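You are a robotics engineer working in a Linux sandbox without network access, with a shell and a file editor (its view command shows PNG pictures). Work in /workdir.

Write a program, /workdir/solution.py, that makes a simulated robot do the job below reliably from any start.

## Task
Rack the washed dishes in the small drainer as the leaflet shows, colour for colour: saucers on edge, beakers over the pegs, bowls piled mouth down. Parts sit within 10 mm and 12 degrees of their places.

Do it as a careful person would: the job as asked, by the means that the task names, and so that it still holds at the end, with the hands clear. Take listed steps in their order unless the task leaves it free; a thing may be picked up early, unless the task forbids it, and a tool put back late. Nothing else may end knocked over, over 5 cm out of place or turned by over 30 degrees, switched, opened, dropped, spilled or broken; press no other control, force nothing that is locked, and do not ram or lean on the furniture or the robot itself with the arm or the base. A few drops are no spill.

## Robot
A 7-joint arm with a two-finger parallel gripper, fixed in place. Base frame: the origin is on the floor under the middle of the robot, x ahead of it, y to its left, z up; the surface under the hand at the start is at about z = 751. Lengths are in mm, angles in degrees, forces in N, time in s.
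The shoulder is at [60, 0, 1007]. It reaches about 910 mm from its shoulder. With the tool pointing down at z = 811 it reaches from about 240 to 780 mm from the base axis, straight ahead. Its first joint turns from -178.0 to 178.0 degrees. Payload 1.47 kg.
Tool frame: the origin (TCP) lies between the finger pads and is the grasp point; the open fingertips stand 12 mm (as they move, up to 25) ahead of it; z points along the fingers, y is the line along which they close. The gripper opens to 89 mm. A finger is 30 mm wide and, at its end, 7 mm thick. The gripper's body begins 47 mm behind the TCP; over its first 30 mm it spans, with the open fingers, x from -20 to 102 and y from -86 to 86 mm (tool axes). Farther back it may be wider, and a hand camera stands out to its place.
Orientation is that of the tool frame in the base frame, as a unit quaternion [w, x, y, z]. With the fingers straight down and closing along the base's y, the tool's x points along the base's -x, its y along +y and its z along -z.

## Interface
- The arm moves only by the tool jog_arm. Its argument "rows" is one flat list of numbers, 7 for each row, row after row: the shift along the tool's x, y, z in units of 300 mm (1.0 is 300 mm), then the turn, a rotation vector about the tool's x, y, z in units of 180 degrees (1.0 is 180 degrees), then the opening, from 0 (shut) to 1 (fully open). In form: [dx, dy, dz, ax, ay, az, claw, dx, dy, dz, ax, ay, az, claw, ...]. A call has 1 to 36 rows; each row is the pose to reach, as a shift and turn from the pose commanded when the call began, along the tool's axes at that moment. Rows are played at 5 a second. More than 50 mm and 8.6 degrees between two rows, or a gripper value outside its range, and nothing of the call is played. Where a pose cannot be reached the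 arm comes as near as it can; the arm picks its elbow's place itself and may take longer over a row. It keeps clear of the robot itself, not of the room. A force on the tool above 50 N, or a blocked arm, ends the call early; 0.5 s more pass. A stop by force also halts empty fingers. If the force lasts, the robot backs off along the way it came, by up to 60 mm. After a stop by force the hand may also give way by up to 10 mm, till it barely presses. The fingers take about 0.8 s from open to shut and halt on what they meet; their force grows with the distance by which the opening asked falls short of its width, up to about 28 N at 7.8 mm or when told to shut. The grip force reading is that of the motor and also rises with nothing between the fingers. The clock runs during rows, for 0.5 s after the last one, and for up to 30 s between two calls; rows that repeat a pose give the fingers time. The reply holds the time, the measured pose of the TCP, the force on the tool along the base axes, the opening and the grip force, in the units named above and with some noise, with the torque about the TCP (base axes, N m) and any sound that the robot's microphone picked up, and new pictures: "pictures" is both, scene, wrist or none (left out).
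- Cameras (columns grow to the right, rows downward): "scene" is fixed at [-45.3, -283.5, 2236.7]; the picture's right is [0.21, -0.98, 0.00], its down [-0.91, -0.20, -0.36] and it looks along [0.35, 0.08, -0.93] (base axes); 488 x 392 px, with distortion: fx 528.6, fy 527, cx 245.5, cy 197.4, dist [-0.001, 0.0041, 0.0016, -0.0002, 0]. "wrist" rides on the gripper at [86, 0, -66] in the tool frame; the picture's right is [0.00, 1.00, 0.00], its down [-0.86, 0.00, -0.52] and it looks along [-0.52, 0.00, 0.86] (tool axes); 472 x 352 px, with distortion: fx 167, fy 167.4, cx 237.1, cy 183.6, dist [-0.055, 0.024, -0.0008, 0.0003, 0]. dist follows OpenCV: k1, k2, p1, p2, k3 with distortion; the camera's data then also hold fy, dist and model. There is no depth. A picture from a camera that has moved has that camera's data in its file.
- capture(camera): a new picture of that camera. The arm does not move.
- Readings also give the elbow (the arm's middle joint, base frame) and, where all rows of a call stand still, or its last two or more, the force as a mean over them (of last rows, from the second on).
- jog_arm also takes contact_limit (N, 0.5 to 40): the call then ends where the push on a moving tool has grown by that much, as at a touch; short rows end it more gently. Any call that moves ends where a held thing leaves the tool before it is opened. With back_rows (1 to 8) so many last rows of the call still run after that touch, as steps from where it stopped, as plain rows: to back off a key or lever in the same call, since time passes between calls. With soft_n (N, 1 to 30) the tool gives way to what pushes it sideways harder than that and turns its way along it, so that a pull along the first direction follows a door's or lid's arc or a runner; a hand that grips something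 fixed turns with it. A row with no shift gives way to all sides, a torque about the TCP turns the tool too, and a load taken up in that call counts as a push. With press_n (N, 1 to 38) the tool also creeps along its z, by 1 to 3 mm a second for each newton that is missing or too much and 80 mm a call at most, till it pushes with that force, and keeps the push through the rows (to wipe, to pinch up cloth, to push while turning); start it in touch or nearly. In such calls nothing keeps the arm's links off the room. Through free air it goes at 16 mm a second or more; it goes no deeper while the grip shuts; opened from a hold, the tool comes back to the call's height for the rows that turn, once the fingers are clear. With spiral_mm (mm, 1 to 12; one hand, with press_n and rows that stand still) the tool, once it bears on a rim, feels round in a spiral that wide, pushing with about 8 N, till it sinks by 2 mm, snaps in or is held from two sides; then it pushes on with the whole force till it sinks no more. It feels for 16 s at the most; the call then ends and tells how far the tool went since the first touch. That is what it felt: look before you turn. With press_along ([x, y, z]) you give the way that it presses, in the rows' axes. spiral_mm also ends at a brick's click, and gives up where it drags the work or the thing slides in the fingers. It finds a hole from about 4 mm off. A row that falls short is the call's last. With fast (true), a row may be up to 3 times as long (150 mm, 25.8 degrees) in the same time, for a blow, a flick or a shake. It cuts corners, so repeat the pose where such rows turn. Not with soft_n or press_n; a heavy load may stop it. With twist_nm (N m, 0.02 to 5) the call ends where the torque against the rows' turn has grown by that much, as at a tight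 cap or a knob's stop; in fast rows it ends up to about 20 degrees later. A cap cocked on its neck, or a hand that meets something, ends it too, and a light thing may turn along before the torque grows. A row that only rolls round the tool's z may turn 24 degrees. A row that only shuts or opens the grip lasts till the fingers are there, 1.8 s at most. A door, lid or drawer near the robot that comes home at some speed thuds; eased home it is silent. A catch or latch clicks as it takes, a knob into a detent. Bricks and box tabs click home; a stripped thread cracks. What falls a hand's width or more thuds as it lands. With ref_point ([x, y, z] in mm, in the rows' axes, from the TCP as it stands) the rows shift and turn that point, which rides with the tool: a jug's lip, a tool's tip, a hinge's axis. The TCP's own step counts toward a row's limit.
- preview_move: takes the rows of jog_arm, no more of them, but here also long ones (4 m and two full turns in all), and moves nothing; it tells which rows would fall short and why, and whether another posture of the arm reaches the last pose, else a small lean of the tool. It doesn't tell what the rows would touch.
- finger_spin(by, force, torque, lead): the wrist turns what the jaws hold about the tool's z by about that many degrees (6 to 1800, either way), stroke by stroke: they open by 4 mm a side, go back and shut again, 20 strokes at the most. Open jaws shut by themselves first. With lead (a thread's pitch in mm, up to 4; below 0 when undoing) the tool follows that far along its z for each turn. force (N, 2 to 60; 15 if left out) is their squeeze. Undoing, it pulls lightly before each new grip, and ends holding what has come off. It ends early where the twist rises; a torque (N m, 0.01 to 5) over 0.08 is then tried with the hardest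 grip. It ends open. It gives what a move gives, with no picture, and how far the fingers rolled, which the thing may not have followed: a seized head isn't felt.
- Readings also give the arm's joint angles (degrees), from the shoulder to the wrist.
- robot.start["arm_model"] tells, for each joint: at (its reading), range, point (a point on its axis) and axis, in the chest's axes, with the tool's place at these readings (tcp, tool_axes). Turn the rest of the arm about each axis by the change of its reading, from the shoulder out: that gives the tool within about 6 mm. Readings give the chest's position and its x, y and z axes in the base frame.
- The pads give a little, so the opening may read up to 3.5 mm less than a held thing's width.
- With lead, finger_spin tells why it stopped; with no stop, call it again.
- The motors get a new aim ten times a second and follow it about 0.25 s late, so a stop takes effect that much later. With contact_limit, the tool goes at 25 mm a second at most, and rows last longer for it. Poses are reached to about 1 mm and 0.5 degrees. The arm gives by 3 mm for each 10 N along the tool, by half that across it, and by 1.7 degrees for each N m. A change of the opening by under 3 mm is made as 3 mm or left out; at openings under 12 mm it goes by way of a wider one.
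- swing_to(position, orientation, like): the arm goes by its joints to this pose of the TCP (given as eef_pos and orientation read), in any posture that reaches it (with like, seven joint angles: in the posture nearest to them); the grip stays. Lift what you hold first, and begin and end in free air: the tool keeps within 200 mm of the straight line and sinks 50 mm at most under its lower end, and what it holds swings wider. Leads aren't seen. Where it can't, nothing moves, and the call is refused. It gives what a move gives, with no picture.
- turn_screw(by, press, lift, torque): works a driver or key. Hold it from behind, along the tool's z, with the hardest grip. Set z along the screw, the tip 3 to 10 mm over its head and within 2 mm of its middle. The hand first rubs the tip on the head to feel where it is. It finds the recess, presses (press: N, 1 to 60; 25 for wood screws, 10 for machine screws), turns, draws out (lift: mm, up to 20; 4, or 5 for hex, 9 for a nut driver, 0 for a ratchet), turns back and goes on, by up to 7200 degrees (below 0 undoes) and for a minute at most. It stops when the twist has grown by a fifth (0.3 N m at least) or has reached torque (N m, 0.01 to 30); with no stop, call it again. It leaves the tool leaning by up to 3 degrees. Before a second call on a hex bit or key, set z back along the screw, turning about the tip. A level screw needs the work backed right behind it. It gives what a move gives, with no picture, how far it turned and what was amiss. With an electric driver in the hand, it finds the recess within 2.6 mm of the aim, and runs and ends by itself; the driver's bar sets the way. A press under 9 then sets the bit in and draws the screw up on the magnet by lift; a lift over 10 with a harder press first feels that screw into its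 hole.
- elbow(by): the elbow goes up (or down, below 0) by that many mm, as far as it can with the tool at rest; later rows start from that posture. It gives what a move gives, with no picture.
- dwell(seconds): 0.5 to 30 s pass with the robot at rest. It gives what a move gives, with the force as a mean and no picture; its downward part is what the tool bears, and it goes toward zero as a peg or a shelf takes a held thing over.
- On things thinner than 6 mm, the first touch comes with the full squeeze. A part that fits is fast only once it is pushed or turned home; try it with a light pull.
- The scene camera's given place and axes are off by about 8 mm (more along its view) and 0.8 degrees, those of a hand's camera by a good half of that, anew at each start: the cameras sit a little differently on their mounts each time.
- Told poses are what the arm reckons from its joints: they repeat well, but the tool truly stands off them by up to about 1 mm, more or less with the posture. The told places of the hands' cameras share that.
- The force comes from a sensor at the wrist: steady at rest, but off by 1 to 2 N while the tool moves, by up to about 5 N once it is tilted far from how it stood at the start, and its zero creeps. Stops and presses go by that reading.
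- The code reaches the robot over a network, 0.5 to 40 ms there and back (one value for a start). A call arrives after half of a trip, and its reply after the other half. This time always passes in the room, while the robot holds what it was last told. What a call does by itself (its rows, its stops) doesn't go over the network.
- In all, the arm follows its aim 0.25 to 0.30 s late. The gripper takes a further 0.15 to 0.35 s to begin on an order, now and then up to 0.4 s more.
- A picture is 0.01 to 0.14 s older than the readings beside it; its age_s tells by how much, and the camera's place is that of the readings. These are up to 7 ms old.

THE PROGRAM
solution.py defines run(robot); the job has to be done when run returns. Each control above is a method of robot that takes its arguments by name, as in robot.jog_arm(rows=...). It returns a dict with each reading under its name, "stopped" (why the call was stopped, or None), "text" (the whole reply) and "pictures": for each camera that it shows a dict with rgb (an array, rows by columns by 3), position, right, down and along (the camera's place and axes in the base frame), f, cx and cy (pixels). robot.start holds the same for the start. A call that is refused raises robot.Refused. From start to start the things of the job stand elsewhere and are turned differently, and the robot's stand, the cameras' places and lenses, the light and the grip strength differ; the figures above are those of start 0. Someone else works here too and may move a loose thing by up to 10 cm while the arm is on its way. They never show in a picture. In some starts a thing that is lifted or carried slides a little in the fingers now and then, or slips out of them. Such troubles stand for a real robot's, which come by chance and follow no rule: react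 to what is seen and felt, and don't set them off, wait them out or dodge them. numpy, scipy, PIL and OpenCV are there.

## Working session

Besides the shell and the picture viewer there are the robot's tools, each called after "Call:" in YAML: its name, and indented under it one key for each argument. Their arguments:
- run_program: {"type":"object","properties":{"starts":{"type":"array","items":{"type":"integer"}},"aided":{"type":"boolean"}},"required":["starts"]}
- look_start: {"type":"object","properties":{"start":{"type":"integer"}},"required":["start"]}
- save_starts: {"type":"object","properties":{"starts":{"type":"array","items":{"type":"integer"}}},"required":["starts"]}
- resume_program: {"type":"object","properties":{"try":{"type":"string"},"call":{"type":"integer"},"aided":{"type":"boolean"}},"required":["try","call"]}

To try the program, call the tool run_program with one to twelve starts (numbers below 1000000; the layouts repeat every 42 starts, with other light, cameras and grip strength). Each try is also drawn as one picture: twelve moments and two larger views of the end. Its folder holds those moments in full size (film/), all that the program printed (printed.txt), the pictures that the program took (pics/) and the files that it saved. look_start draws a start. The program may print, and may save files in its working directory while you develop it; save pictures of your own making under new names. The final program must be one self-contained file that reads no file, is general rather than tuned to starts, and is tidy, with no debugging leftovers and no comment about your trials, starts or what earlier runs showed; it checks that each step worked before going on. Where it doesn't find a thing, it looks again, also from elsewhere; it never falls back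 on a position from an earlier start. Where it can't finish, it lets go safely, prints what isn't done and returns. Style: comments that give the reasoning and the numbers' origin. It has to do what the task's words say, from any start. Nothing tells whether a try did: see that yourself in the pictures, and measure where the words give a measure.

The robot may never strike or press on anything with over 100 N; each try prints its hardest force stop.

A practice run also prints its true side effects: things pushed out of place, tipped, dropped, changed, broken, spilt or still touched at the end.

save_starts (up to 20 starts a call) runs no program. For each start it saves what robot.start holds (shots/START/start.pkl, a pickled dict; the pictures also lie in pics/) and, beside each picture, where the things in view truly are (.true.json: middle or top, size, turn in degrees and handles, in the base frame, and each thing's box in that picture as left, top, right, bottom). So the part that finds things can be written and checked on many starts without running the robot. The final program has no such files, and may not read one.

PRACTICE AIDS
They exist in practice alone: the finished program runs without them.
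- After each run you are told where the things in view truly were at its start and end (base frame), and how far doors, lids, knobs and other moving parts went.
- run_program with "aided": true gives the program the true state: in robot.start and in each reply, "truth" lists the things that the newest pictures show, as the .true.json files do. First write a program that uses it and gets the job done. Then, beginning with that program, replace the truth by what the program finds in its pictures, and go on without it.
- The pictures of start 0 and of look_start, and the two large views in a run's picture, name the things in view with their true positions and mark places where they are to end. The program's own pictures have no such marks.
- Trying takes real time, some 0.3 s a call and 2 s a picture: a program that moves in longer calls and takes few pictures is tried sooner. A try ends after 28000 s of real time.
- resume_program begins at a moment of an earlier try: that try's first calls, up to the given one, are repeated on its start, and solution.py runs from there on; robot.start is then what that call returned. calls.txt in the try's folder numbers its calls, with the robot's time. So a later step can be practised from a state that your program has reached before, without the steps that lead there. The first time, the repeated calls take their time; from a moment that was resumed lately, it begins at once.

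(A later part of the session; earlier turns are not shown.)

```bash
cd /workdir && cat src/p4*.py src/p5*.py
```

```text
# ---------------------------------------------------------------- planning

def arch(foot, along, width, height):
    """Points on a wire that is bent into an upturned U."""
    bend = [foot + (height - width / 2) * Z + width / 2 * (x * along + y * Z)
            for x, y, _ in spokes(64)[:33]]
    return np.vstack([bend] + [dotted(end, end * (1, 1, 0), 4) for end in (bend[0], bend[-1])])


class Obstacles:
    """What the hand and its load have to keep clear of."""

    def __init__(self, drainer, dishes):
        self.drainer = drainer
        wires = ([arch(np.array([x, PEG_ROW, 0]), X, PEG_WIDTH, PEG_HEIGHT) for x in PEGS]
                 + [arch(np.array([x, HOOP_ROW, 0]), Y, HOOP_WIDTH, HOOP_HEIGHT) for x in HOOPS])
        self.tree = cKDTree(np.vstack([drainer.out(np.vstack(wires))] + [dish.skin for dish in dishes]))

    def room(self, points):
        """The least distance of the points from wires and dishes, up to 20 mm."""
        low = points[points[:, 2] < self.tree.maxes[2] + 20]
        return self.tree.query(low, distance_upper_bound=20)[0].min(initial=20)

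    def headroom(self, points):
        """The least height of the points over the drainer's plate or, beside it, the trays' floor."""
        local = self.drainer.into(points)
        over_plate = np.all(np.abs(local[:, :2]) < np.add(PLATE_HALF, 3), axis=1)
        return np.min(local[:, 2] - np.where(over_plate, 0, TRAY_FLOOR))

    def way(self, arm, start, goal, body):
        """Up, across and down, as high as it takes for body (in the tool frame) to pass.

        The margins cover the trays' 13 mm rims and a load that slides in the fingers.
        """
        for height in min(start.p[2], goal.p[2]) + np.arange(0, 260, 10):
            across = [pose.at_height(max(pose.p[2], height)) for pose in (start, goal)]
            if all(self.headroom(swept) > 40 and self.room(swept) > 18 for swept in
                   (pose.out(body) for pose in across + arm.line(*across, 25))):
                break
        return across + [goal]


def grips(shape):
    """Ways to hold a dish, as poses of the tool in the dish's frame; the soundest first."""
    if shape is SAUCER:
        # Too wide for the fingers, so by its wall, whose middle lies 3.5 mm inside the
        # outline. With the tips 19 mm in from the rim, the lower one just clears the tray.
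        (r0, h0), (r1, h1) = shape.wall
        inward = unit([r0 - r1, 0, h0 - h1])
        rim = Pose([r1, 0, h1], axes_along(inward, -Y))
        return [Pose(rim.out([0, 3.5, 19 - tip_ahead(5)]), rim.R)]
    if shape is BOWL:
        # By its foot ring, the tips' lowest corner 1 mm short of the bowl's shoulder.
        return [Pose((shape.wall[0][1] - 1 - 15 * np.sin(np.radians(lean))) * Z, turn(Y, lean))
                .backed(tip_ahead(40)) for lean in (0, 10, 20)]
    # A beaker round its narrow end, 20 mm from its middle; leaning adds reach.
    holds = [(lean, abs(lean) / 5 - 20) for lean in (0, 10, 20, 30, 45, 60, -20, -35)]
    # One that has fallen over, also across its middle or from its mouth.
    holds += [*product((90, -90, 70, -110, 110), (0, -20, 15)), (-135, 10)]
    # The tips pass that point by 14 mm; by 8 where it lies, to stay over the tray's rim.
    return [Pose(along * Z, turn(Y, lean)).backed(tip_ahead(58) - (14 if abs(lean) < 45 else 8))
            for lean, along in holds]


def stances(arm, dish, grip, obstacles):
    """(comfort, pose) for this grip all round the dish, the handiest first.

    Comfort is 1 with 8 mm of room round the hand and 15 degrees left in every joint.
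    """
    frame, lead, hand = dish.frame(), dish.shape.lead, hand_points(dish.shape.opening)
    options = []
    for spin in range(0, 360, 15):
        spun = Pose(frame.p, frame.R @ turn(Z, spin))
        pose = Pose(spun.out(grip.p), spun.R @ grip.R)
        roll = abs(arm.split(pose)[7])
        # The wrist keeps 45 degrees of its roll for the way, and the fingers point downward.
        # The hand's blocks are generous, so their corners may dip 8 mm into the ground.
        if roll > 135 or pose.R[2, 2] > -0.3 or obstacles.headroom(pose.out(hand)) < -8:
            continue
        room = min(obstacles.room(pose.backed(back).out(hand)) for back in (0, lead / 2, lead))
        spare = min(arm.model.spare(pose), arm.model.spare(pose.shifted(110 * Z)))
        comfort = min(room / 8, spare / 15)
        if comfort > 0.3:
            # With comfort enough, steep fingers and an unwound wrist decide.
            merit = min(comfort, 1.5) - 2 * pose.R[2, 2] - roll / 300
            options.append((merit, comfort, pose))
    return [option[1:] for option in sorted(options, key=lambda option: -option[0])]


def plans(arm, dish, places, obstacles):
    """(pose to take the dish, pose to put it, place): the comfortable ones, then the tight ones."""
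    tight = []
    for grip in grips(dish.shape):
        takes = stances(arm, dish, grip, obstacles)
        for place in places if takes else ():
            for comfort, put in stances(arm, place, grip, obstacles)[:2]:
                for ease, take in takes:
                    if min(ease, comfort) >= 0.9:
                        yield take, put, place
                    else:
                        tight.append((min(ease, comfort), take, put, place))
    yield from (plan[1:] for plan in sorted(tight, key=lambda plan: -plan[0]))


# ---------------------------------------------------------------- the job

TOUCH = 4  # twice what the force reading is off by while the tool moves
ATTEMPTS = 6  # at one place, before the job goes on without it
# Where to look for dishes, in the drainer's frame: a patchwork of the camera's field of
# view. It begins beside the drainer, where washed things would be put.
LOOKOUTS = [(-330, 30), (330, 30), (0, 0), (330, 230), (0, 220), (-330, 230), (560, 30), (-560, 30)]
BACK_OF_COUNTER = 300  # what lies farther behind the drainer belongs to the big rack


class Job:
    def __init__(self, robot):
        self.robot = robot
        self.arm = Arm(robot)
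        self.mount = np.zeros(6)  # of the hand's camera, see View
        self.drainer = None
        self.dishes = []  # as last seen, racked or not; without the one in the hand
        self.failed_grips = []
        self.vacated = []  # spots on the trays from which dishes were taken
        # Each search is made from a little aside, so that glare doesn't hide a dish twice.
        self.asides = cycle([0 * X, 50 * X, -50 * Y, -50 * X, 30 * Y])

    # ------------------------------------------------------------ getting about

    def over(self, spot, lean=0, side=0):
        """The hand pointing at a spot from 250 mm, which is well over all dishes."""
        bearing = turn(Z, heading(spot - self.arm.model.shoulder))
        return Pose(spot, bearing @ turn(X, side) @ turn(Y, -lean) @ DOWN).backed(250)

    def way(self, start, goal, dishes, load=None):
        """A clear way for the hand and its load, which is a dish in the tool's frame."""
        body = hand_points(load.shape.opening if load else max(self.arm.gap, self.arm.opening))
        if load:
            body = np.vstack([body, load.skin])
        return Obstacles(self.drainer, dishes).way(self.arm, start, goal, body)

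    def travel(self, goal, load=None):
        # Two rows of rest cover the arm's lag and a picture's age.
        self.arm.move(*self.way(self.arm.aim, goal, self.dishes, load), rest=2)

    def picture(self):
        picture = self.robot.capture(camera="wrist")["pictures"]["wrist"]
        return HandView(picture, self.mount, self.arm.pose, self.arm.gap)

    def look(self, spot):
        """Two pictures of a spot, 30 degrees apart, which give depth."""
        arm = self.arm
        options = []
        # A lean of 15 puts the camera straight over the spot; the joints may ask for another.
        for aside, lean in product((0, -15, 15, -30, 30), (15, 0, 30, 45)):
            pair = sorted((self.over(spot, lean, aside + side) for side in (-15, 15)),
                          key=lambda pose: np.linalg.norm(pose.p - arm.aim.p))
            spare = min(map(arm.model.spare, pair))
            if spare > 8:
                options.append((min(spare, 25) - (abs(aside) + abs(lean - 15)) / 3, pair))
        for _, pair in sorted(options, key=lambda option: -option[0]):
            if arm.could_reach(*self.way(arm.aim, pair[0], self.dishes), pair[1]):
                break
        else:
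            raise Setback("the camera can't be brought to where it has to look")
        views = []
        for pose in pair:
            self.travel(pose)
            views.append(self.picture())
            arm.straighten()
        return views

    def withdraw(self):
        """Rise clear of everything, and take up a fresh posture over the drainer."""
        home = self.over(self.drainer.p)
        self.arm.reach(self.arm.aim.at_height(home.p[2]), step=25)
        if self.arm.pose.p[2] > home.p[2] - 60:  # a swing may sink by 50 mm
            self.arm.swing(home)

    # ------------------------------------------------------------ finding the drainer

    def ring_hints(self):
        """Places that may be the drainer's ring: first from the start, then from round about."""
        height = COUNTER + PLATE_HEIGHT + RING_HEIGHT
        views = [View(picture) for picture in self.robot.start["pictures"].values()]
        for bearing in (None, 0, 55, 110, -55, -110):
            if bearing is not None:
                with noted():
                    self.arm.swing(self.over(500 * level(bearing) + height * Z, lean=15))
                views = [self.picture(), View(self.robot.capture(camera="scene")["pictures"]["scene"])]
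            rings = [ring for view in views for ring in find_rings(view, height)]
            for contrast, place in sorted(rings, key=lambda ring: -ring[0])[:2]:
                if contrast > 0.3:  # black on steel, even when blurred
                    yield place

    def measure_drainer(self, ring):
        """Find the drainer's pose and the camera's mount from the plate's holes."""
        self.arm.swing(self.over(ring))
        self.arm.move(self.over(ring).shifted(-70 * Z), rest=1)  # near enough to make out holes
        match = match_holes(self.picture(), ring)
        if match is None:
            raise Setback("no perforated plate lies round that ring")
        guess, sightings = match[0], []
        stand = guess.out([20, -10, 165 if self.dishes else 125])  # 60 mm over saucers, or hoops
        # Rolling the hand tells the mount's error from the drainer's place; tilting does
        # the same for their heights.
        for z, x in ((-Z, Y), (0.4 * Y - Z, Y), (-Z, X + 0.3 * Y), (-0.45 * X - Z, Y),
                     (0.45 * X - Z, Y), (-Z, 0.3 * Y - X)):
            if self.arm.reach(Pose(stand, guess.R @ axes_along(z, x)), rest=1):
                view = self.picture()
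                match = match_holes(view, guess.out(RING))
                if match and match[0].near(guess, 40, 10):
                    sightings.append((view, *match[1:]))
        # One sighting may be a row of holes off; the others then have to agree without it.
        for chosen in [sightings, *combinations(sightings, max(len(sightings) - 1, 0))]:
            if len(chosen) >= 3:
                drainer, mount, miss = calibrate(chosen, guess)
                if miss < 0.5:
                    self.drainer, self.mount = drainer, mount
                    return
        raise Setback("the pictures of the drainer don't agree")

    def find_drainer(self):
        for ring in self.ring_hints():
            with noted():
                self.measure_drainer(ring)
                return
        raise Setback("the small drainer wasn't found")

    # ------------------------------------------------------------ keeping track of the dishes

    @property
    def places(self):
        return [Dish(shape, colour, self.drainer.out(middle), self.drainer.R @ axis)
                for shape, colour, middle, axis in LEAFLET]

    def others(self, dish):
        return [other for other in self.dishes if other is not dish]

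    def missing(self, name):
        """Whether the leaflet shows more such dishes than are on the list."""
        return sum(p.name == name for p in self.places) > sum(d.name == name for d in self.dishes)

    def unlisted(self, dish, within):
        return not any(dish.near(other, within, np.inf) for other in self.dishes)

    def filled(self, place):
        return any(dish.near(place, *IN_PLACE) for dish in self.dishes)

    def loose(self, name, skip):
        """Such a dish that is out of place: the nearest to the drainer, after skipping some."""
        places = self.places
        dishes = [dish for dish in self.dishes
                  if dish.name == name and not any(dish.near(place, *IN_PLACE) for place in places)]
        if not dishes:
            raise Setback(f"no loose {name} is in sight")
        dishes.sort(key=lambda dish: np.linalg.norm(dish.middle - self.drainer.p))
        return dishes[skip % len(dishes)]

    def settled(self, dish):
        """A dish that is flat on a tray within a measurement's error stands exactly so."""
        height = self.drainer.p[2] + TRAY_FLOOR + dish.shape.height / 2
        flat = dish.at([*dish.middle[:2], height], dish.shape.resting * Z)
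        return flat if dish.near(flat, 5, 5) else dish

    def track(self, dishes, views):
        """Follow listed dishes in new views. Those that are gone are struck off, and returned."""
        gone = []
        for dish in dishes:
            self.dishes = self.others(dish)
            seen, shown, share = fit(dish, views, self.dishes, slack=(5,) * 6, reach=5)
            if shown < IN_VIEW:  # what is hidden stays as it was last seen
                self.dishes.append(dish)
            elif share > BORNE_OUT:
                self.dishes.append(self.settled(seen))
            else:
                gone.append(dish)
        return gone

    def adopt(self, guesses, views, least=BORNE_OUT + 0.05):
        """List what the views bear out of these guesses. Among many, chance fits better."""
        finds = [recognise(guess, views, self.dishes) for guess in guesses if self.unlisted(guess, 40)]
        ground = Obstacles(self.drainer, [])
        for dish, share in sorted(finds, key=lambda find: -find[1]):
            if (share > least and self.missing(dish.name) and self.unlisted(dish, 40)
                    and self.drainer.into(dish.middle)[1] < BACK_OF_COUNTER
                    and ground.headroom(dish.skin) > -16):  # a saucer sinks 13 mm into the well
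                self.dishes.append(self.settled(dish))

    def survey(self, spot, any_way_up=False):
        """Look at a spot, and bring the list of the dishes round it up to date."""
        ground = np.array([*spot[:2], self.drainer.p[2] + TRAY_FLOOR])
        views = self.look(ground + 20 * Z)
        nearby = [dish for dish in self.dishes if np.linalg.norm(dish.middle - ground) < SEARCH - 40]
        gone = self.track(nearby, views)
        for name, kind in {place.name: place for place in reversed(self.places)}.items():
            # A bowl may only seem gone because the next one, just found, has dropped onto it.
            self.track([dish for dish in gone if dish.name == name], views)
            if not self.missing(name):
                continue
            guesses = [kind.at(middle, kind.shape.resting * Z)
                       for middle in seeds(kind.shape, kind.colour, views, ground)]
            if any_way_up:
                self.adopt(guesses, views, least=0.8)  # beyond doubt, which spares the long search
                likeliest = [guess for guess in guesses if self.unlisted(guess, 60)][:3]
                guesses += [lying for guess in likeliest for lying in tumbled(guess)]
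            if self.missing(name):
                self.adopt(guesses, views)
        return views

    def take_stock(self, any_way_up=False):
        """Look round the drainer until every dish is accounted for."""
        aside = next(self.asides)
        for spot in LOOKOUTS:
            if len(self.dishes) < len(LEAFLET):
                with noted():
                    self.survey(self.drainer.out([*spot, 0] + aside), any_way_up)

    def inspect(self):
        """Look at the racked dishes, and at whether the drainer still stands where it stood."""
        views = self.survey(self.drainer.p, any_way_up=True)
        ring = self.drainer.out(RING)
        covered = any(np.linalg.norm(dish.middle - ring) < 70 for dish in self.dishes)
        if not covered and max(ring_seen(view, self.drainer) for view in views) < IN_VIEW:
            self.measure_drainer(ring)
            self.take_stock(any_way_up=True)

    # ------------------------------------------------------------ moving one dish

    def plan(self, dish, places):
        """The first plan that hasn't failed before and that the arm can follow, or None."""
        shape, others = dish.shape, self.others(dish)
        fresh = (plan for plan in plans(self.arm, dish, places, Obstacles(self.drainer, others))
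                 if not any(plan[0].near(failed, 40, 25) for failed in self.failed_grips))
        for take, put, place in islice(fresh, 30):
            there = self.way(self.arm.aim, take.backed(shape.lead), self.dishes)
            back = self.way(take, put.shifted(shape.drop * Z), others, dish.carried(take, ORIGIN))
            if self.arm.could_reach(*there, take, *back, put):
                return take, put, place
        return None

    def stopovers(self, dish):
        """Where a fallen beaker can be laid with its foot toward the robot, for a better grip."""
        if dish.shape is not BEAKER or angle_between(dish.axis, -Z) < 45:
            return []
        obstacles = Obstacles(self.drainer, self.others(dish))
        # On its side, its middle is 30 mm up and its axis rises by the wall's taper.
        lying = [dish.at(spot + 30 * Z, level(heading(spot - self.arm.model.shoulder) + aside) + 0.1 * Z)
                 for aside in (0, -40, 40, -80, 80) for spot in self.vacated[-3:]]
        return [place for place in lying if obstacles.room(place.skin) > 8 and not dish.near(place, 30, 30)]

    def holding(self, shape):
        return shape.held[0] < self.arm.gap < shape.held[1]

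    def pick(self, dish, take):
        """Grip the dish. Gives it in the tool's frame."""
        arm, shape = self.arm, dish.shape
        arm.opening = shape.opening
        self.travel(take.backed(shape.lead))
        # It may have been moved meanwhile, or still be moving. One picture gives no depth,
        # so it only confirms the place, or shifts it by what two measurements can differ.
        seen, _, share = fit(dish, [self.picture()], self.others(dish),
                             slack=(5, 5, 0.3, 0.3, 0.3, 0.3), reach=6)
        if share < BORNE_OUT or not seen.near(dish, 4, 5):
            raise Setback(f"the {dish.name} isn't where it was")
        take = take.shifted(seen.middle - dish.middle)
        arm.reach(take.backed(shape.lead), take, contact_limit=TOUCH + 1)
        if np.linalg.norm(arm.pose.p - take.p) > 5:
            self.failed_grips.append(take)
            arm.reach(take.backed(shape.lead), step=15)
            raise Setback(f"the fingers met something on their way to the {dish.name}")
        arm.grip(0)
        if not self.holding(shape):
            self.failed_grips.append(take)
            self.release(shape)
            raise Setback(f"the fingers missed the {dish.name}")
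        self.dishes = self.others(dish)
        if self.settled(dish) is not dish:
            self.vacated.append(dish.middle - shape.height / 2 * Z)
        return seen.carried(arm.pose, ORIGIN)

    def release(self, shape):
        """Open the fingers, and draw them slowly off the way they came."""
        self.arm.grip(shape.opening)
        self.arm.reach(self.arm.aim.backed(shape.lead), step=15)

    def look_in_hand(self, load):
        """Where the load sits in the hand by now: it may slide and swivel between the pads."""
        if not self.holding(load.shape):
            raise Setback(f"the {load.name} has slipped out")
        tool = self.arm.pose
        seen, _, share = fit(load.carried(ORIGIN, tool), [self.picture()], [],
                             slack=(4, 2, 6, 2, 6, 2), axes=tool.R, reach=16)
        # The fingers vouch that it is there, so less of its outline will do.
        return seen.carried(tool, ORIGIN) if share > BORNE_OUT - 0.1 else load

    def put(self, load, place, pose):
        """Lower the load into its place until it bears, and let go of it if it sits right."""
        arm, shape = self.arm, load.shape
        # A saucer comes to rest with its foot against the hoop, 2 mm from the slot's middle.
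        target = place.middle - (2 * place.axis if shape is SAUCER else 0)
        self.travel(pose.shifted(shape.drop * Z), load)
        for _ in range(3):
            load = self.look_in_hand(load)
            R = Rotation.from_rotvec(tipping(pose.R @ load.axis, place.axis)).as_matrix() @ pose.R
            pose = Pose(target - R @ load.middle, R)
            arm.move(pose.shifted((shape.drop - 10) * Z))
            arm.reach(pose.shifted(-IN_PLACE[0] * Z), contact_limit=TOUCH)
            load = self.look_in_hand(load)
            dish = load.carried(ORIGIN, arm.pose)
            if dish.near(place, *IN_PLACE):
                # The arm gives 0.3 mm a newton: 5 N more seat it, so that it doesn't swing when freed.
                arm.reach(arm.aim.shifted(-1.5 * Z))
                self.release(shape)
                self.dishes.append(dish)
                return
            arm.move(arm.aim.at_height(pose.p[2] + shape.drop), step=15, rest=2)
        raise Setback(f"the {load.name} doesn't go down into its place")

    def put_back(self, load, take):
        """Set the load down where it came from or, if the way is barred, on what is under it."""
        with noted():
            self.travel(take.shifted(load.shape.drop * Z), load)
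        self.arm.reach(self.arm.aim.at_height(take.p[2] - IN_PLACE[0]), contact_limit=TOUCH)
        self.release(load.shape)

    def rack(self, place, skip):
        """Bring one dish to its place, and see how it stands there."""
        self.survey(self.loose(place.name, skip).middle)
        dish = self.loose(place.name, skip)
        # The beakers are all alike, so any free peg will do.
        pegs = [other for other in self.places if other.shape is BEAKER and not self.filled(other)]
        plan = (self.plan(dish, pegs if dish.shape is BEAKER else [place])
                or self.plan(dish, self.stopovers(dish)))
        if plan is None:
            self.failed_grips.clear()  # with none other left, they are worth a second try
            raise Setback(f"the hand can't get at the {dish.name} as it lies")
        take, put, place = plan
        load = self.pick(dish, take)
        try:
            self.put(load, place, put)
        except Setback:
            self.arm.grip(0)
            if self.arm.gap > SAUCER.held[0]:  # something is still between the fingers
                self.put_back(load, take)
            raise
        self.failed_grips.clear()
        self.inspect()

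    # ------------------------------------------------------------ all of them

    def next_place(self, attempts):
        """The number of the leaflet's first empty place that is still worth an attempt, or None."""
        places = self.places
        for number, place in enumerate(places):
            beneath = [other for other in places[:number] if other.shape is place.shape is BOWL]
            if attempts[number] < ATTEMPTS and not self.filled(place) and all(map(self.filled, beneath)):
                return number
        return None

    def recover(self):
        """See how things stand after a setback: under the hand, in the drainer, and round about."""
        with noted():
            self.survey(self.arm.pose.p, any_way_up=True)
        with noted():
            self.withdraw()
        with noted():
            self.inspect()
        self.take_stock(any_way_up=True)

    def undone(self):
        if self.drainer is None:
            return ["every dish"]
        return [place.name for place in self.places if not self.filled(place)]

    def work(self):
        self.find_drainer()
        self.take_stock()
        attempts, fewest_left = [0] * len(LEAFLET), len(LEAFLET)
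        while (number := self.next_place(attempts)) is not None:
            try:
                # After two attempts with one dish, its like gets a turn.
                self.rack(self.places[number], skip=attempts[number] // 2)
            except Setback as setback:
                print("Setback:", setback)
                self.recover()
            attempts[number] += 1
            if len(self.undone()) < fewest_left:
                # One dish fewer may have freed another that was hemmed in.
                fewest_left = len(self.undone())
                attempts = [min(count, ATTEMPTS - 2) for count in attempts]
        self.withdraw()


def run(robot):
    job = Job(robot)
    with noted():
        job.work()
    undone = job.undone()
    print(f"Not racked: {', '.join(undone)}." if undone else "All dishes are racked.")
```

Call:
run_program:
  starts: [42,43,44,46,47,48,49,51,70,71]
  aided: true

```text
start 42: the program ran to its end; ended at 430 s after 284 calls; force stops 0; side effects: none; picture: runs/023_start42/film.png
truly, at the start (base frame, mm): small steel drainer middle [364.0, -154.0, 804.0], turned -101.0 degrees; orange saucer middle [402.0, 247.0, 776.0], turned -101.0 degrees; green saucer middle [375.0, 109.0, 776.0], turned -61.0 degrees; orange saucer middle [520.0, 81.0, 776.0], turned -21.0 degrees; green saucer middle [547.0, 218.0, 776.0], turned 19.0 degrees; blue beaker middle [456.0, -431.0, 802.0], turned -102.0 degrees; blue beaker middle [437.0, -517.0, 802.0], turned -77.0 degrees; blue beaker middle [419.0, -603.0, 802.0], turned -52.0 degrees; blue beaker middle [321.0, -582.0, 802.0], turned -27.0 degrees; white dip bowl middle [343.0, -435.0, 786.0], turned -102.0 degrees; red dip bowl middle [242.0,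 -400.0, 786.0], turned -102.0 degrees; yellow dip bowl middle [219.0, -533.0, 786.0], turned -102.0 degrees
truly, at the end (base frame, mm): small steel drainer middle [364.0, -154.0, 804.0], turned -101.0 degrees; orange saucer middle [319.0, -84.0, 827.0], turned 170.0 degrees; green saucer middle [326.0, -46.0, 827.0], turned -11.0 degrees; orange saucer middle [333.0, -9.0, 827.0], turned 155.0 degrees; green saucer middle [311.0, -121.0, 827.0], turned -12.0 degrees; blue beaker middle [444.0, -37.0, 822.0], turned -58.0 degrees; blue beaker middle [428.0, -122.0, 822.0], turned -62.0 degrees; blue beaker middle [395.0, -291.0, 822.0], turned -52.0 degrees; blue beaker middle [411.0, -206.0, 822.0], turned -13.0 degrees; white dip bowl middle [293.0, -234.0, 806.0], turned -88.0 degrees; red dip bowl middle [293.0, -233.0, 819.0], turned -88.0 degrees; yellow dip bowl middle [293.0, -233.0, 832.0], turned -71.0 degrees; grey tray middle [461.0, 164.0, 765.0], turned -101.0 degrees; cream tray middle [330.0, -494.0, 765.0], turned -102.0 degrees
All dishes are racked.

start 43: the program ran to its end; ended at 424 s after 282 calls; force stops 0; side effects: none; picture: runs/023_start43/film.png
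truly, at the start (base frame, mm): small steel drainer middle [296.0, 412.0, 791.0], turned -31.0 degrees; orange saucer middle [-68.0, 581.0, 763.0], turned -31.0 degrees; green saucer middle [53.0, 510.0, 763.0], turned 9.0 degrees; orange saucer middle [128.0, 638.0, 763.0], turned 49.0 degrees; green saucer middle [7.0, 709.0, 763.0], turned 89.0 degrees; blue beaker middle [599.0, 413.0, 789.0], turned -34.0 degrees; blue beaker middle [672.0, 364.0, 789.0], turned -9.0 degrees; blue beaker middle [745.0, 314.0, 789.0], turned 16.0 degrees; blue beaker middle [689.0, 231.0, 789.0], turned 41.0 degrees; white dip bowl middle [561.0, 306.0, 773.0], turned -34.0 degrees; red dip bowl middle [491.0, 225.0, 773.0], turned -34.0 degrees; yellow dip bowl middle [605.0, 155.0, 773.0], turned -34.0 degrees; cream tray middle [610.0, 273.0, 753.0], turned -34.0 degrees
truly, at the end (base frame, mm): small steel drainer middle [296.0, 412.0, 791.0], turned -31.0 degrees; orange saucer middle [215.0, 392.0, 814.0], turned -122.0 degrees; green saucer middle [182.0, 411.0, 814.0], turned -119.0 degrees; orange saucer middle [149.0, 431.0, 814.0], turned 58.0 degrees; green saucer middle [248.0, 373.0, 814.0], turned 58.0 degrees; blue beaker middle [214.0, 525.0, 809.0], turned 11.0 degrees; blue beaker middle [288.0, 482.0, 809.0], turned 65.0 degrees; blue beaker middle [435.0, 395.0, 809.0], turned -14.0 degrees; blue beaker middle [361.0, 438.0, 809.0], turned 41.0 degrees; white dip bowl middle [348.0, 319.0, 793.0], turned -19.0 degrees; red dip bowl middle [348.0, 318.0, 806.0], turned -1.0 degrees; yellow dip bowl middle [348.0, 316.0, 819.0], turned -7.0 degrees; grey tray middle [30.0, 610.0, 753.0], turned -31.0 degrees; cream tray middle [610.0, 273.0, 753.0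], turned -34.0 degrees
All dishes are racked.

start 44: the program ran to its end; ended at 437 s after 302 calls; force stops 0; side effects: none; picture: runs/023_start44/film.png
truly, at the start (base frame, mm): small steel drainer middle [411.0, -26.0, 788.0], turned -90.0 degrees; orange saucer middle [370.0, 374.0, 760.0], turned -90.0 degrees; green saucer middle [371.0, 234.0, 760.0], turned -50.0 degrees; orange saucer middle [519.0, 235.0, 760.0], turned -10.0 degrees; green saucer middle [518.0, 375.0, 760.0], turned 30.0 degrees; blue beaker middle [563.0, -272.0, 787.0], turned -90.0 degrees; blue beaker middle [564.0, -360.0, 787.0], turned -65.0 degrees; blue beaker middle [564.0, -448.0, 787.0], turned -40.0 degrees; blue beaker middle [464.0, -448.0, 787.0], turned -15.0 degrees; white dip bowl middle [453.0, -300.0, 771.0], turned -90.0 degrees; red dip bowl middle [347.0, -289.0, 771.0], turned -90.0 degrees; yellow dip bowl middle [354.0, -423.0, 771.0], turned -90.0 degrees; grey tray middle [444.0, 305.0, 750.0], turned -90.0 degrees
truly, at the end (base frame, mm): small steel drainer middle [411.0, -26.0, 788.0], turned -90.0 degrees; orange saucer middle [353.0, 34.0, 812.0], turned -178.0 degrees; green saucer middle [353.0, 72.0, 812.0], turned -178.0 degrees; orange saucer middle [352.0, 110.0, 812.0], turned -3.0 degrees; green saucer middle [354.0, -4.0, 811.0], turned -1.0 degrees; blue beaker middle [466.0, 103.0, 807.0], turned -43.0 degrees; blue beaker middle [467.0, 18.0, 807.0], turned 11.0 degrees; blue beaker middle [467.0, -153.0, 807.0], turned -24.0 degrees; blue beaker middle [468.0, -67.0, 807.0], turned 1.0 degrees; white dip bowl middle [358.0, -118.0, 791.0], turned -69.0 degrees; red dip bowl middle [358.0, -118.0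, 804.0], turned -61.0 degrees; yellow dip bowl middle [358.0, -118.0, 817.0], turned -59.0 degrees; grey tray middle [444.0, 305.0, 750.0], turned -90.0 degrees; cream tray middle [454.0, -360.0, 750.0], turned -90.0 degrees
Setback: the blue beaker isn't where it was
All dishes are racked.

start 46: the program ran to its end; ended at 409 s after 283 calls; force stops 0; side effects: none; picture: runs/023_start46/film.png
truly, at the start (base frame, mm): small steel drainer middle [392.0, 79.0, 798.0], turned -76.0 degrees; orange saucer middle [260.0, 459.0, 770.0], turned -76.0 degrees; green saucer middle [293.0, 323.0, 770.0], turned -36.0 degrees; orange saucer middle [437.0, 358.0, 770.0], turned 4.0 degrees; green saucer middle [404.0, 494.0, 770.0], turned 44.0 degrees; blue beaker middle [589.0, -135.0, 797.0], turned -78.0 degrees; blue beaker middle [607.0, -221.0, 797.0], turned -53.0 degrees; blue beaker middle [625.0, -307.0, 797.0], turned -28.0 degrees; blue beaker middle [528.0, -328.0, 797.0], turned -3.0 degrees; white dip bowl middle [487.0, -185.0, 781.0], turned -78.0 degrees; red dip bowl middle [381.0, -195.0, 781.0], turned -78.0 degrees; yellow dip bowl middle [415.0, -325.0, 781.0], turned -78.0 degrees; grey tray middle [348.0, 408.0, 760.0], turned -76.0 degrees; drainer leaflet middle [744.0, 526.0, 879.0], turned -76.0 degrees
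truly, at the end (base frame, mm): small steel drainer middle [392.0, 79.0, 798.0], turned -76.0 degrees; orange saucer middle [322.0, 124.0, 822.0], turned -166.0 degrees; green saucer middle [313.0, 161.0, 822.0], turned -164.0 degrees; orange saucer middle [304.0, 198.0, 822.0], turned 9.0 degrees; green saucer middle [331.0, 87.0, 822.0], turned 13.0 degrees; blue beaker middle [415.0, 218.0, 817.0], turned -33.0 degrees; blue beaker middle [436.0, 134.0, 817.0], turned 22.0 degrees; blue beaker middle [477.0, -33.0, 817.0], turned -28.0 degrees; blue beaker middle [456.0, 51.0, 817.0], turned -4.0 degrees; white dip bowl middle [362.0, -23.0, 801.0], turned -49.0 degrees; red dip bowl middle [361.0, -23.0, 814.0], turned -49.0 degrees; yellow dip bowl middle [361.0, -22.0, 827.0], turned -33.0 degrees; grey tray middle [348.0, 408.0, 760.0], turned -76.0 degrees; cream tray middle [499.0, -244.0, 760.0], turned -78.0 degrees
All dishes are racked.

start 47: the program ran to its end; ended at 455 s after 307 calls; force stops 0; side effects: none; picture: runs/023_start47/film.png
truly, at the start (base frame, mm): small steel drainer middle [398.0, 311.0, 799.0], turned -42.0 degrees; orange saucer middle [76.0, 552.0, 771.0], turned -42.0 degrees; green saucer middle [180.0, 458.0, 771.0], turned -2.0 degrees; orange saucer middle [279.0, 567.0, 771.0], turned 38.0 degrees; green saucer middle [176.0, 661.0, 771.0], turned 78.0 degrees; blue beaker middle [697.0, 241.0, 798.0], turned -46.0 degrees; blue beaker middle [758.0, 177.0, 798.0], turned -21.0 degrees; blue beaker middle [819.0, 113.0, 798.0], turned 4.0 degrees; blue beaker middle [746.0, 45.0, 798.0], turned 29.0 degrees; white dip bowl middle [637.0, 145.0, 782.0], turned -46.0 degrees; red dip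 bowl middle [552.0, 81.0, 782.0], turned -46.0 degrees; yellow dip bowl middle [649.0, -12.0, 782.0], turned -46.0 degrees; grey tray middle [178.0, 560.0, 761.0], turned -42.0 degrees
truly, at the end (base frame, mm): small steel drainer middle [398.0, 311.0, 799.0], turned -42.0 degrees; orange saucer middle [315.0, 310.0, 823.0], turned -132.0 degrees; green saucer middle [286.0, 335.0, 823.0], turned -129.0 degrees; orange saucer middle [258.0, 360.0, 823.0], turned 44.0 degrees; green saucer middle [343.0, 284.0, 823.0], turned 47.0 degrees; blue beaker middle [341.0, 441.0, 818.0], turned -5.0 degrees; blue beaker middle [404.0, 382.0, 818.0], turned 54.0 degrees; blue beaker middle [530.0, 266.0, 818.0], turned -12.0 degrees; blue beaker middle [466.0, 324.0, 818.0], turned 44.0 degrees; white dip bowl middle [428.0, 210.0, 802.0], turned -31.0 degrees; red dip bowl middle [429.0, 211.0, 815.0], turned -45.0 degrees; yellow dip bowl middle [429.0, 210.0, 828.0], turned -17.0 degrees; grey tray middle [178.0, 560.0, 761.0], turned -42.0 degrees; cream tray middle [678.0, 101.0, 761.0], turned -46.0 degrees
Setback: the red bowl isn't where it was
All dishes are racked.

start 48: the program ran to its end; ended at 413 s after 284 calls; force stops 0; side effects: none; picture: runs/023_start48/film.png
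truly, at the start (base frame, mm): small steel drainer middle [384.0, 356.0, 804.0], turned -53.0 degrees; orange saucer middle [111.0, 651.0, 776.0], turned -53.0 degrees; green saucer middle [195.0, 539.0, 776.0], turned -13.0 degrees; orange saucer middle [313.0, 629.0, 776.0], turned 27.0 degrees; green saucer middle [229.0, 740.0, 776.0], turned 67.0 degrees; blue beaker middle [653.0, 250.0, 803.0], turned -53.0 degrees; blue beaker middle [706.0, 180.0, 803.0], turned -28.0 degrees; blue beaker middle [759.0, 110.0, 803.0], turned -3.0 degrees; blue beaker middle [680.0, 49.0, 803.0], turned 22.0 degrees; white dip bowl middle [582.0, 161.0, 787.0], turned -53.0 degrees; red dip bowl middle [490.0, 107.0, 787.0], turned -53.0 degrees; yellow dip bowl middle [576.0, 3.0, 787.0], turned -53.0 degrees; cream tray middle [618.0, 113.0, 766.0], turned -53.0 degrees
truly, at the end (base frame, mm): small steel drainer middle [384.0, 356.0, 804.0], turned -53.0 degrees; orange saucer middle [301.0, 368.0, 828.0], turned -142.0 degrees; green saucer middle [278.0, 399.0, 828.0], turned -140.0 degrees; orange saucer middle [255.0, 429.0, 828.0], turned 36.0 degrees; green saucer middle [325.0, 339.0, 828.0], turned 35.0 degrees; blue beaker middle [349.0, 491.0, 823.0], turned 8.0 degrees; blue beaker middle [401.0, 423.0, 823.0], turned 47.0 degrees; blue beaker middle [506.0, 288.0, 823.0], turned -16.0 degrees; blue beaker middle [454.0, 355.0, 823.0], turned 92.0 degrees; white dip bowl middle [397.0, 250.0, 807.0], turned -32.0 degrees; red dip bowl middle [397.0, 250.0, 820.0], turned -37.0 degrees; yellow dip bowl middle [396.0, 251.0, 833.0], turned -8.0 degrees; grey tray middle [212.0, 640.0, 766.0], turned -53.0 degrees; cream tray middle [618.0, 113.0, 766.0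], turned -53.0 degrees
All dishes are racked.

start 49: the program ran to its end; ended at 408 s after 284 calls; force stops 0; side effects: none; picture: runs/023_start49/film.png
truly, at the start (base frame, mm): small steel drainer middle [412.0, 268.0, 804.0], turned -50.0 degrees; orange saucer middle [126.0, 551.0, 776.0], turned -50.0 degrees; green saucer middle [215.0, 443.0, 776.0], turned -10.0 degrees; orange saucer middle [329.0, 538.0, 776.0], turned 30.0 degrees; green saucer middle [240.0, 645.0, 776.0], turned 70.0 degrees; blue beaker middle [691.0, 162.0, 802.0], turned -54.0 degrees; blue beaker middle [743.0, 91.0, 802.0], turned -29.0 degrees; blue beaker middle [795.0, 21.0, 802.0], turned -4.0 degrees; blue beaker middle [715.0, -39.0, 802.0], turned 21.0 degrees; white dip bowl middle [619.0, 74.0, 786.0], turned -54.0 degrees; red dip bowl middle [526.0, 21.0, 786.0], turned -54.0 degrees; yellow dip bowl middle [611.0, -83.0, 786.0], turned -54.0 degrees; grey tray middle [228.0, 544.0, 765.0], turned -50.0 degrees
truly, at the end (base frame, mm): small steel drainer middle [412.0, 268.0, 804.0], turned -50.0 degrees; orange saucer middle [329.0, 277.0, 827.0], turned -139.0 degrees; green saucer middle [304.0, 307.0, 827.0], turned -137.0 degrees; orange saucer middle [280.0, 336.0, 827.0], turned 36.0 degrees; green saucer middle [353.0, 248.0, 827.0], turned 38.0 degrees; blue beaker middle [372.0, 403.0, 822.0], turned -3.0 degrees; blue beaker middle [427.0, 338.0, 822.0], turned 31.0 degrees; blue beaker middle [537.0, 205.0, 822.0], turned -8.0 degrees; blue beaker middle [482.0, 271.0, 822.0], turned 18.0 degrees; white dip bowl middle [428.0, 163.0, 806.0], turned -38.0 degrees; red dip bowl middle [429.0, 163.0, 819.0],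 turned -39.0 degrees; yellow dip bowl middle [428.0, 162.0, 832.0], turned -28.0 degrees; grey tray middle [228.0, 544.0, 765.0], turned -50.0 degrees; cream tray middle [654.0, 26.0, 765.0], turned -54.0 degrees
All dishes are racked.

start 51: the program ran to its end; ended at 428 s after 289 calls; force stops 0; side effects: none; picture: runs/023_start51/film.png
truly, at the start (base frame, mm): small steel drainer middle [176.0, 432.0, 791.0], turned -31.0 degrees; orange saucer middle [-187.0, 608.0, 763.0], turned -30.0 degrees; green saucer middle [-67.0, 537.0, 763.0], turned 10.0 degrees; orange saucer middle [8.0, 665.0, 763.0], turned 50.0 degrees; green saucer middle [-112.0, 736.0, 763.0], turned 90.0 degrees; blue beaker middle [458.0, 428.0, 790.0], turned -31.0 degrees; blue beaker middle [533.0, 383.0, 790.0], turned -6.0 degrees; blue beaker middle [609.0, 338.0, 790.0], turned 19.0 degrees; blue beaker middle [558.0, 252.0, 790.0], turned 44.0 degrees; white dip bowl middle [425.0, 320.0, 774.0], turned -31.0 degrees; red dip bowl middle [361.0, 235.0, 774.0], turned -31.0 degrees; yellow dip bowl middle [479.0, 171.0, 774.0], turned -31.0 degrees; cream tray middle [477.0, 289.0, 753.0], turned -31.0 degrees; blue scouring sponge middle [734.0, 421.0, 756.0]; small white bowl middle [766.0, 585.0, 923.0], turned 70.0 degrees
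truly, at the end (base frame, mm): small steel drainer middle [176.0, 432.0, 791.0], turned -31.0 degrees; orange saucer middle [95.0, 413.0, 815.0], turned 153.0 degrees; green saucer middle [62.0, 433.0, 815.0], turned -120.0 degrees; orange saucer middle [29.0, 452.0, 815.0], turned 56.0 degrees; green saucer middle [128.0, 394.0, 815.0], turned -22.0 degrees; blue beaker middle [93.0, 544.0, 810.0], turned -1.0 degrees; blue beaker middle [168.0, 502.0, 810.0], turned 69.0 degrees; blue beaker middle [315.0, 415.0, 810.0], turned 49.0 degrees; blue beaker middle [241.0, 458.0, 810.0], turned 104.0 degrees; white dip bowl middle [228.0, 340.0, 794.0], turned -16.0 degrees; red dip bowl middle [228.0, 340.0, 807.0], turned -25.0 degrees; yellow dip bowl middle [228.0, 340.0, 820.0], turned 29.0 degrees; cream tray middle [477.0, 289.0, 753.0], turned -31.0 degrees; grey tray middle [-89.0, 637.0, 753.0], turned -30.0 degrees
All dishes are racked.

start 70: the program ran to its end; ended at 410 s after 281 calls; force stops 0; side effects: none; picture: runs/023_start70/film.png
truly, at the start (base frame, mm): small steel drainer middle [336.0, 396.0, 788.0], turned -40.0 degrees; orange saucer middle [3.0, 621.0, 760.0], turned -40.0 degrees; green saucer middle [111.0, 532.0, 760.0], turned 0.0 degrees; orange saucer middle [205.0, 646.0, 760.0], turned 40.0 degrees; green saucer middle [98.0, 735.0, 760.0], turned 80.0 degrees; blue beaker middle [622.0, 341.0, 787.0], turned -41.0 degrees; blue beaker middle [689.0, 284.0, 787.0], turned -16.0 degrees; blue beaker middle [755.0, 227.0, 787.0], turned 9.0 degrees; blue beaker middle [690.0, 151.0, 787.0], turned 34.0 degrees; white dip bowl middle [571.0, 240.0, 771.0], turned -41.0 degrees; red dip bowl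 middle [493.0, 167.0, 771.0], turned -41.0 degrees; yellow dip bowl middle [598.0, 84.0, 771.0], turned -41.0 degrees; cream tray middle [617.0, 201.0, 750.0], turned -41.0 degrees
truly, at the end (base frame, mm): small steel drainer middle [336.0, 396.0, 788.0], turned -40.0 degrees; orange saucer middle [253.0, 389.0, 812.0], turned -131.0 degrees; green saucer middle [223.0, 413.0, 812.0], turned -127.0 degrees; orange saucer middle [194.0, 438.0, 812.0], turned 47.0 degrees; green saucer middle [282.0, 365.0, 812.0], turned 50.0 degrees; blue beaker middle [272.0, 521.0, 807.0], turned -10.0 degrees; blue beaker middle [339.0, 466.0, 807.0], turned 59.0 degrees; blue beaker middle [470.0, 358.0, 807.0], turned -6.0 degrees; blue beaker middle [405.0, 412.0, 807.0], turned 34.0 degrees; white dip bowl middle [372.0, 296.0, 791.0], turned -26.0 degrees; red dip bowl middle [372.0, 296.0, 804.0], turned -10.0 degrees; yellow dip bowl middle [371.0, 295.0, 817.0], turned -10.0 degrees; grey tray middle [104.0, 633.0, 750.0], turned -40.0 degrees; cream tray middle [617.0, 201.0, 750.0], turned -41.0 degrees
All dishes are racked.

start 71: the program ran to its end; ended at 448 s after 302 calls; force stops 0; side effects: none; picture: runs/023_start71/film.png
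truly, at the start (base frame, mm): small steel drainer middle [401.0, 4.0, 791.0], turned -83.0 degrees; orange saucer middle [315.0, 397.0, 763.0], turned -83.0 degrees; green saucer middle [332.0, 258.0, 763.0], turned -43.0 degrees; orange saucer middle [479.0, 275.0, 763.0], turned -3.0 degrees; green saucer middle [462.0, 414.0, 763.0], turned 37.0 degrees; blue beaker middle [571.0, -234.0, 790.0], turned -85.0 degrees; blue beaker middle [579.0, -322.0, 790.0], turned -60.0 degrees; blue beaker middle [586.0, -410.0, 790.0], turned -35.0 degrees; blue beaker middle [486.0, -418.0, 790.0], turned -10.0 degrees; white dip bowl middle [464.0, -271.0, 774.0], turned -85.0 degrees; red dip bowl middle [357.0, -268.0, 774.0], turned -85.0 degrees; yellow dip bowl middle [374.0, -401.0, 774.0], turned -85.0 degrees; grey tray middle [397.0, 336.0, 753.0], turned -83.0 degrees
truly, at the end (base frame, mm): small steel drainer middle [401.0, 4.0, 791.0], turned -83.0 degrees; orange saucer middle [336.0, 57.0, 814.0], turned -172.0 degrees; green saucer middle [331.0, 95.0, 815.0], turned -169.0 degrees; orange saucer middle [327.0, 133.0, 815.0], turned 178.0 degrees; green saucer middle [340.0, 20.0, 815.0], turned 6.0 degrees; blue beaker middle [441.0, 139.0, 810.0], turned -40.0 degrees; blue beaker middle [451.0, 53.0, 810.0], turned 15.0 degrees; blue beaker middle [470.0, -118.0, 810.0], turned -19.0 degrees; blue beaker middle [461.0, -32.0, 810.0], turned 5.0 degrees; white dip bowl middle [358.0, -93.0, 794.0], turned -70.0 degrees; red dip bowl middle [357.0, -92.0, 807.0], turned -68.0 degrees; yellow dip bowl middle [356.0, -93.0, 820.0], turned -60.0 degrees; grey tray middle [397.0, 336.0, 753.0], turned -83.0 degrees; cream tray middle [469.0, -331.0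, 753.0], turned -85.0 degrees
Setback: the red bowl isn't where it was
All dishes are racked.
```

```bash
cd /workdir/tools && python rep.py 023
```

```text
023_start46 1/0 1/0 1/0 1/0 1/0 1/0 1/0 3/2 3/2 3/2 3/2 | elbow 1158 swings 5 noway 0 t 409.3
023_start42 1/0 1/0 0/0 1/0 1/0 1/0 1/0 3/2 4/2 3/2 3/4 | elbow 1111 swings 6 noway 0 t 430.3
023_start43 1/0 1/0 0/0 1/0 1/0 1/0 3/0 3/1 3/2 3/2 3/1 | elbow 1139 swings 3 noway 0 t 423.8
023_start70 1/0 1/0 0/0 1/0 1/0 1/0 2/0 3/2 3/2 3/3 3/1 | elbow 1070 swings 2 noway 0 t 410.5
023_start51 2/0 1/0 1/0 1/0 1/0 1/0 1/0 4/2 4/3 3/2 3/2 | elbow 1121 swings 8 noway 0 t 427.8
     15 . cal 6 0.5
     15 . cal 5 0.42
023_start44 1/0 0/0 1/0 2/0 1/0 1/0 1/0 3/2 3/1 3/2 4/3 | elbow 1152 swings 5 noway 0 t 437.4
     58 # Setback: the blue beaker isn't where it was
     63 . found blue beaker ([271.2, 143.8, 18.8], [-0.0, 0.0, -1.0]) 1.0
023_start48 1/0 1/0 1/0 1/0 0/0 0/0 1/0 4/1 4/2 3/2 4/2 | elbow 1097 swings 6 noway 0 t 413.1
023_start49 0/0 1/0 0/0 0/0 1/0 0/0 1/0 4/2 4/1 3/4 3/3 | elbow 1125 swings 6 noway 0 t 408.1
     15 . cal 6 0.26
023_start71 1/0 1/0 1/0 2/0 0/0 2/0 2/0 4/2 3/2 4/2 4/2 | elbow 1080 swings 5 noway 0 t 448.4
     150 # Setback: the red bowl isn't where it was
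     155 . found red bowl ([256.0, 19.4, 2.9], [0.0, -0.0, -1.0]) 0.89
023_start47 0/0 1/0 1/0 1/0 1/0 1/0 1/0 3/2 3/2 2/1 2/1 | elbow 1119 swings 10 noway 0 t 455.4
     151 # Setback: the red bowl isn't where it was
     156 . found red bowl ([318.6, 14.9, 3.3], [-0.0, -0.0, -1.0]) 0.88
```

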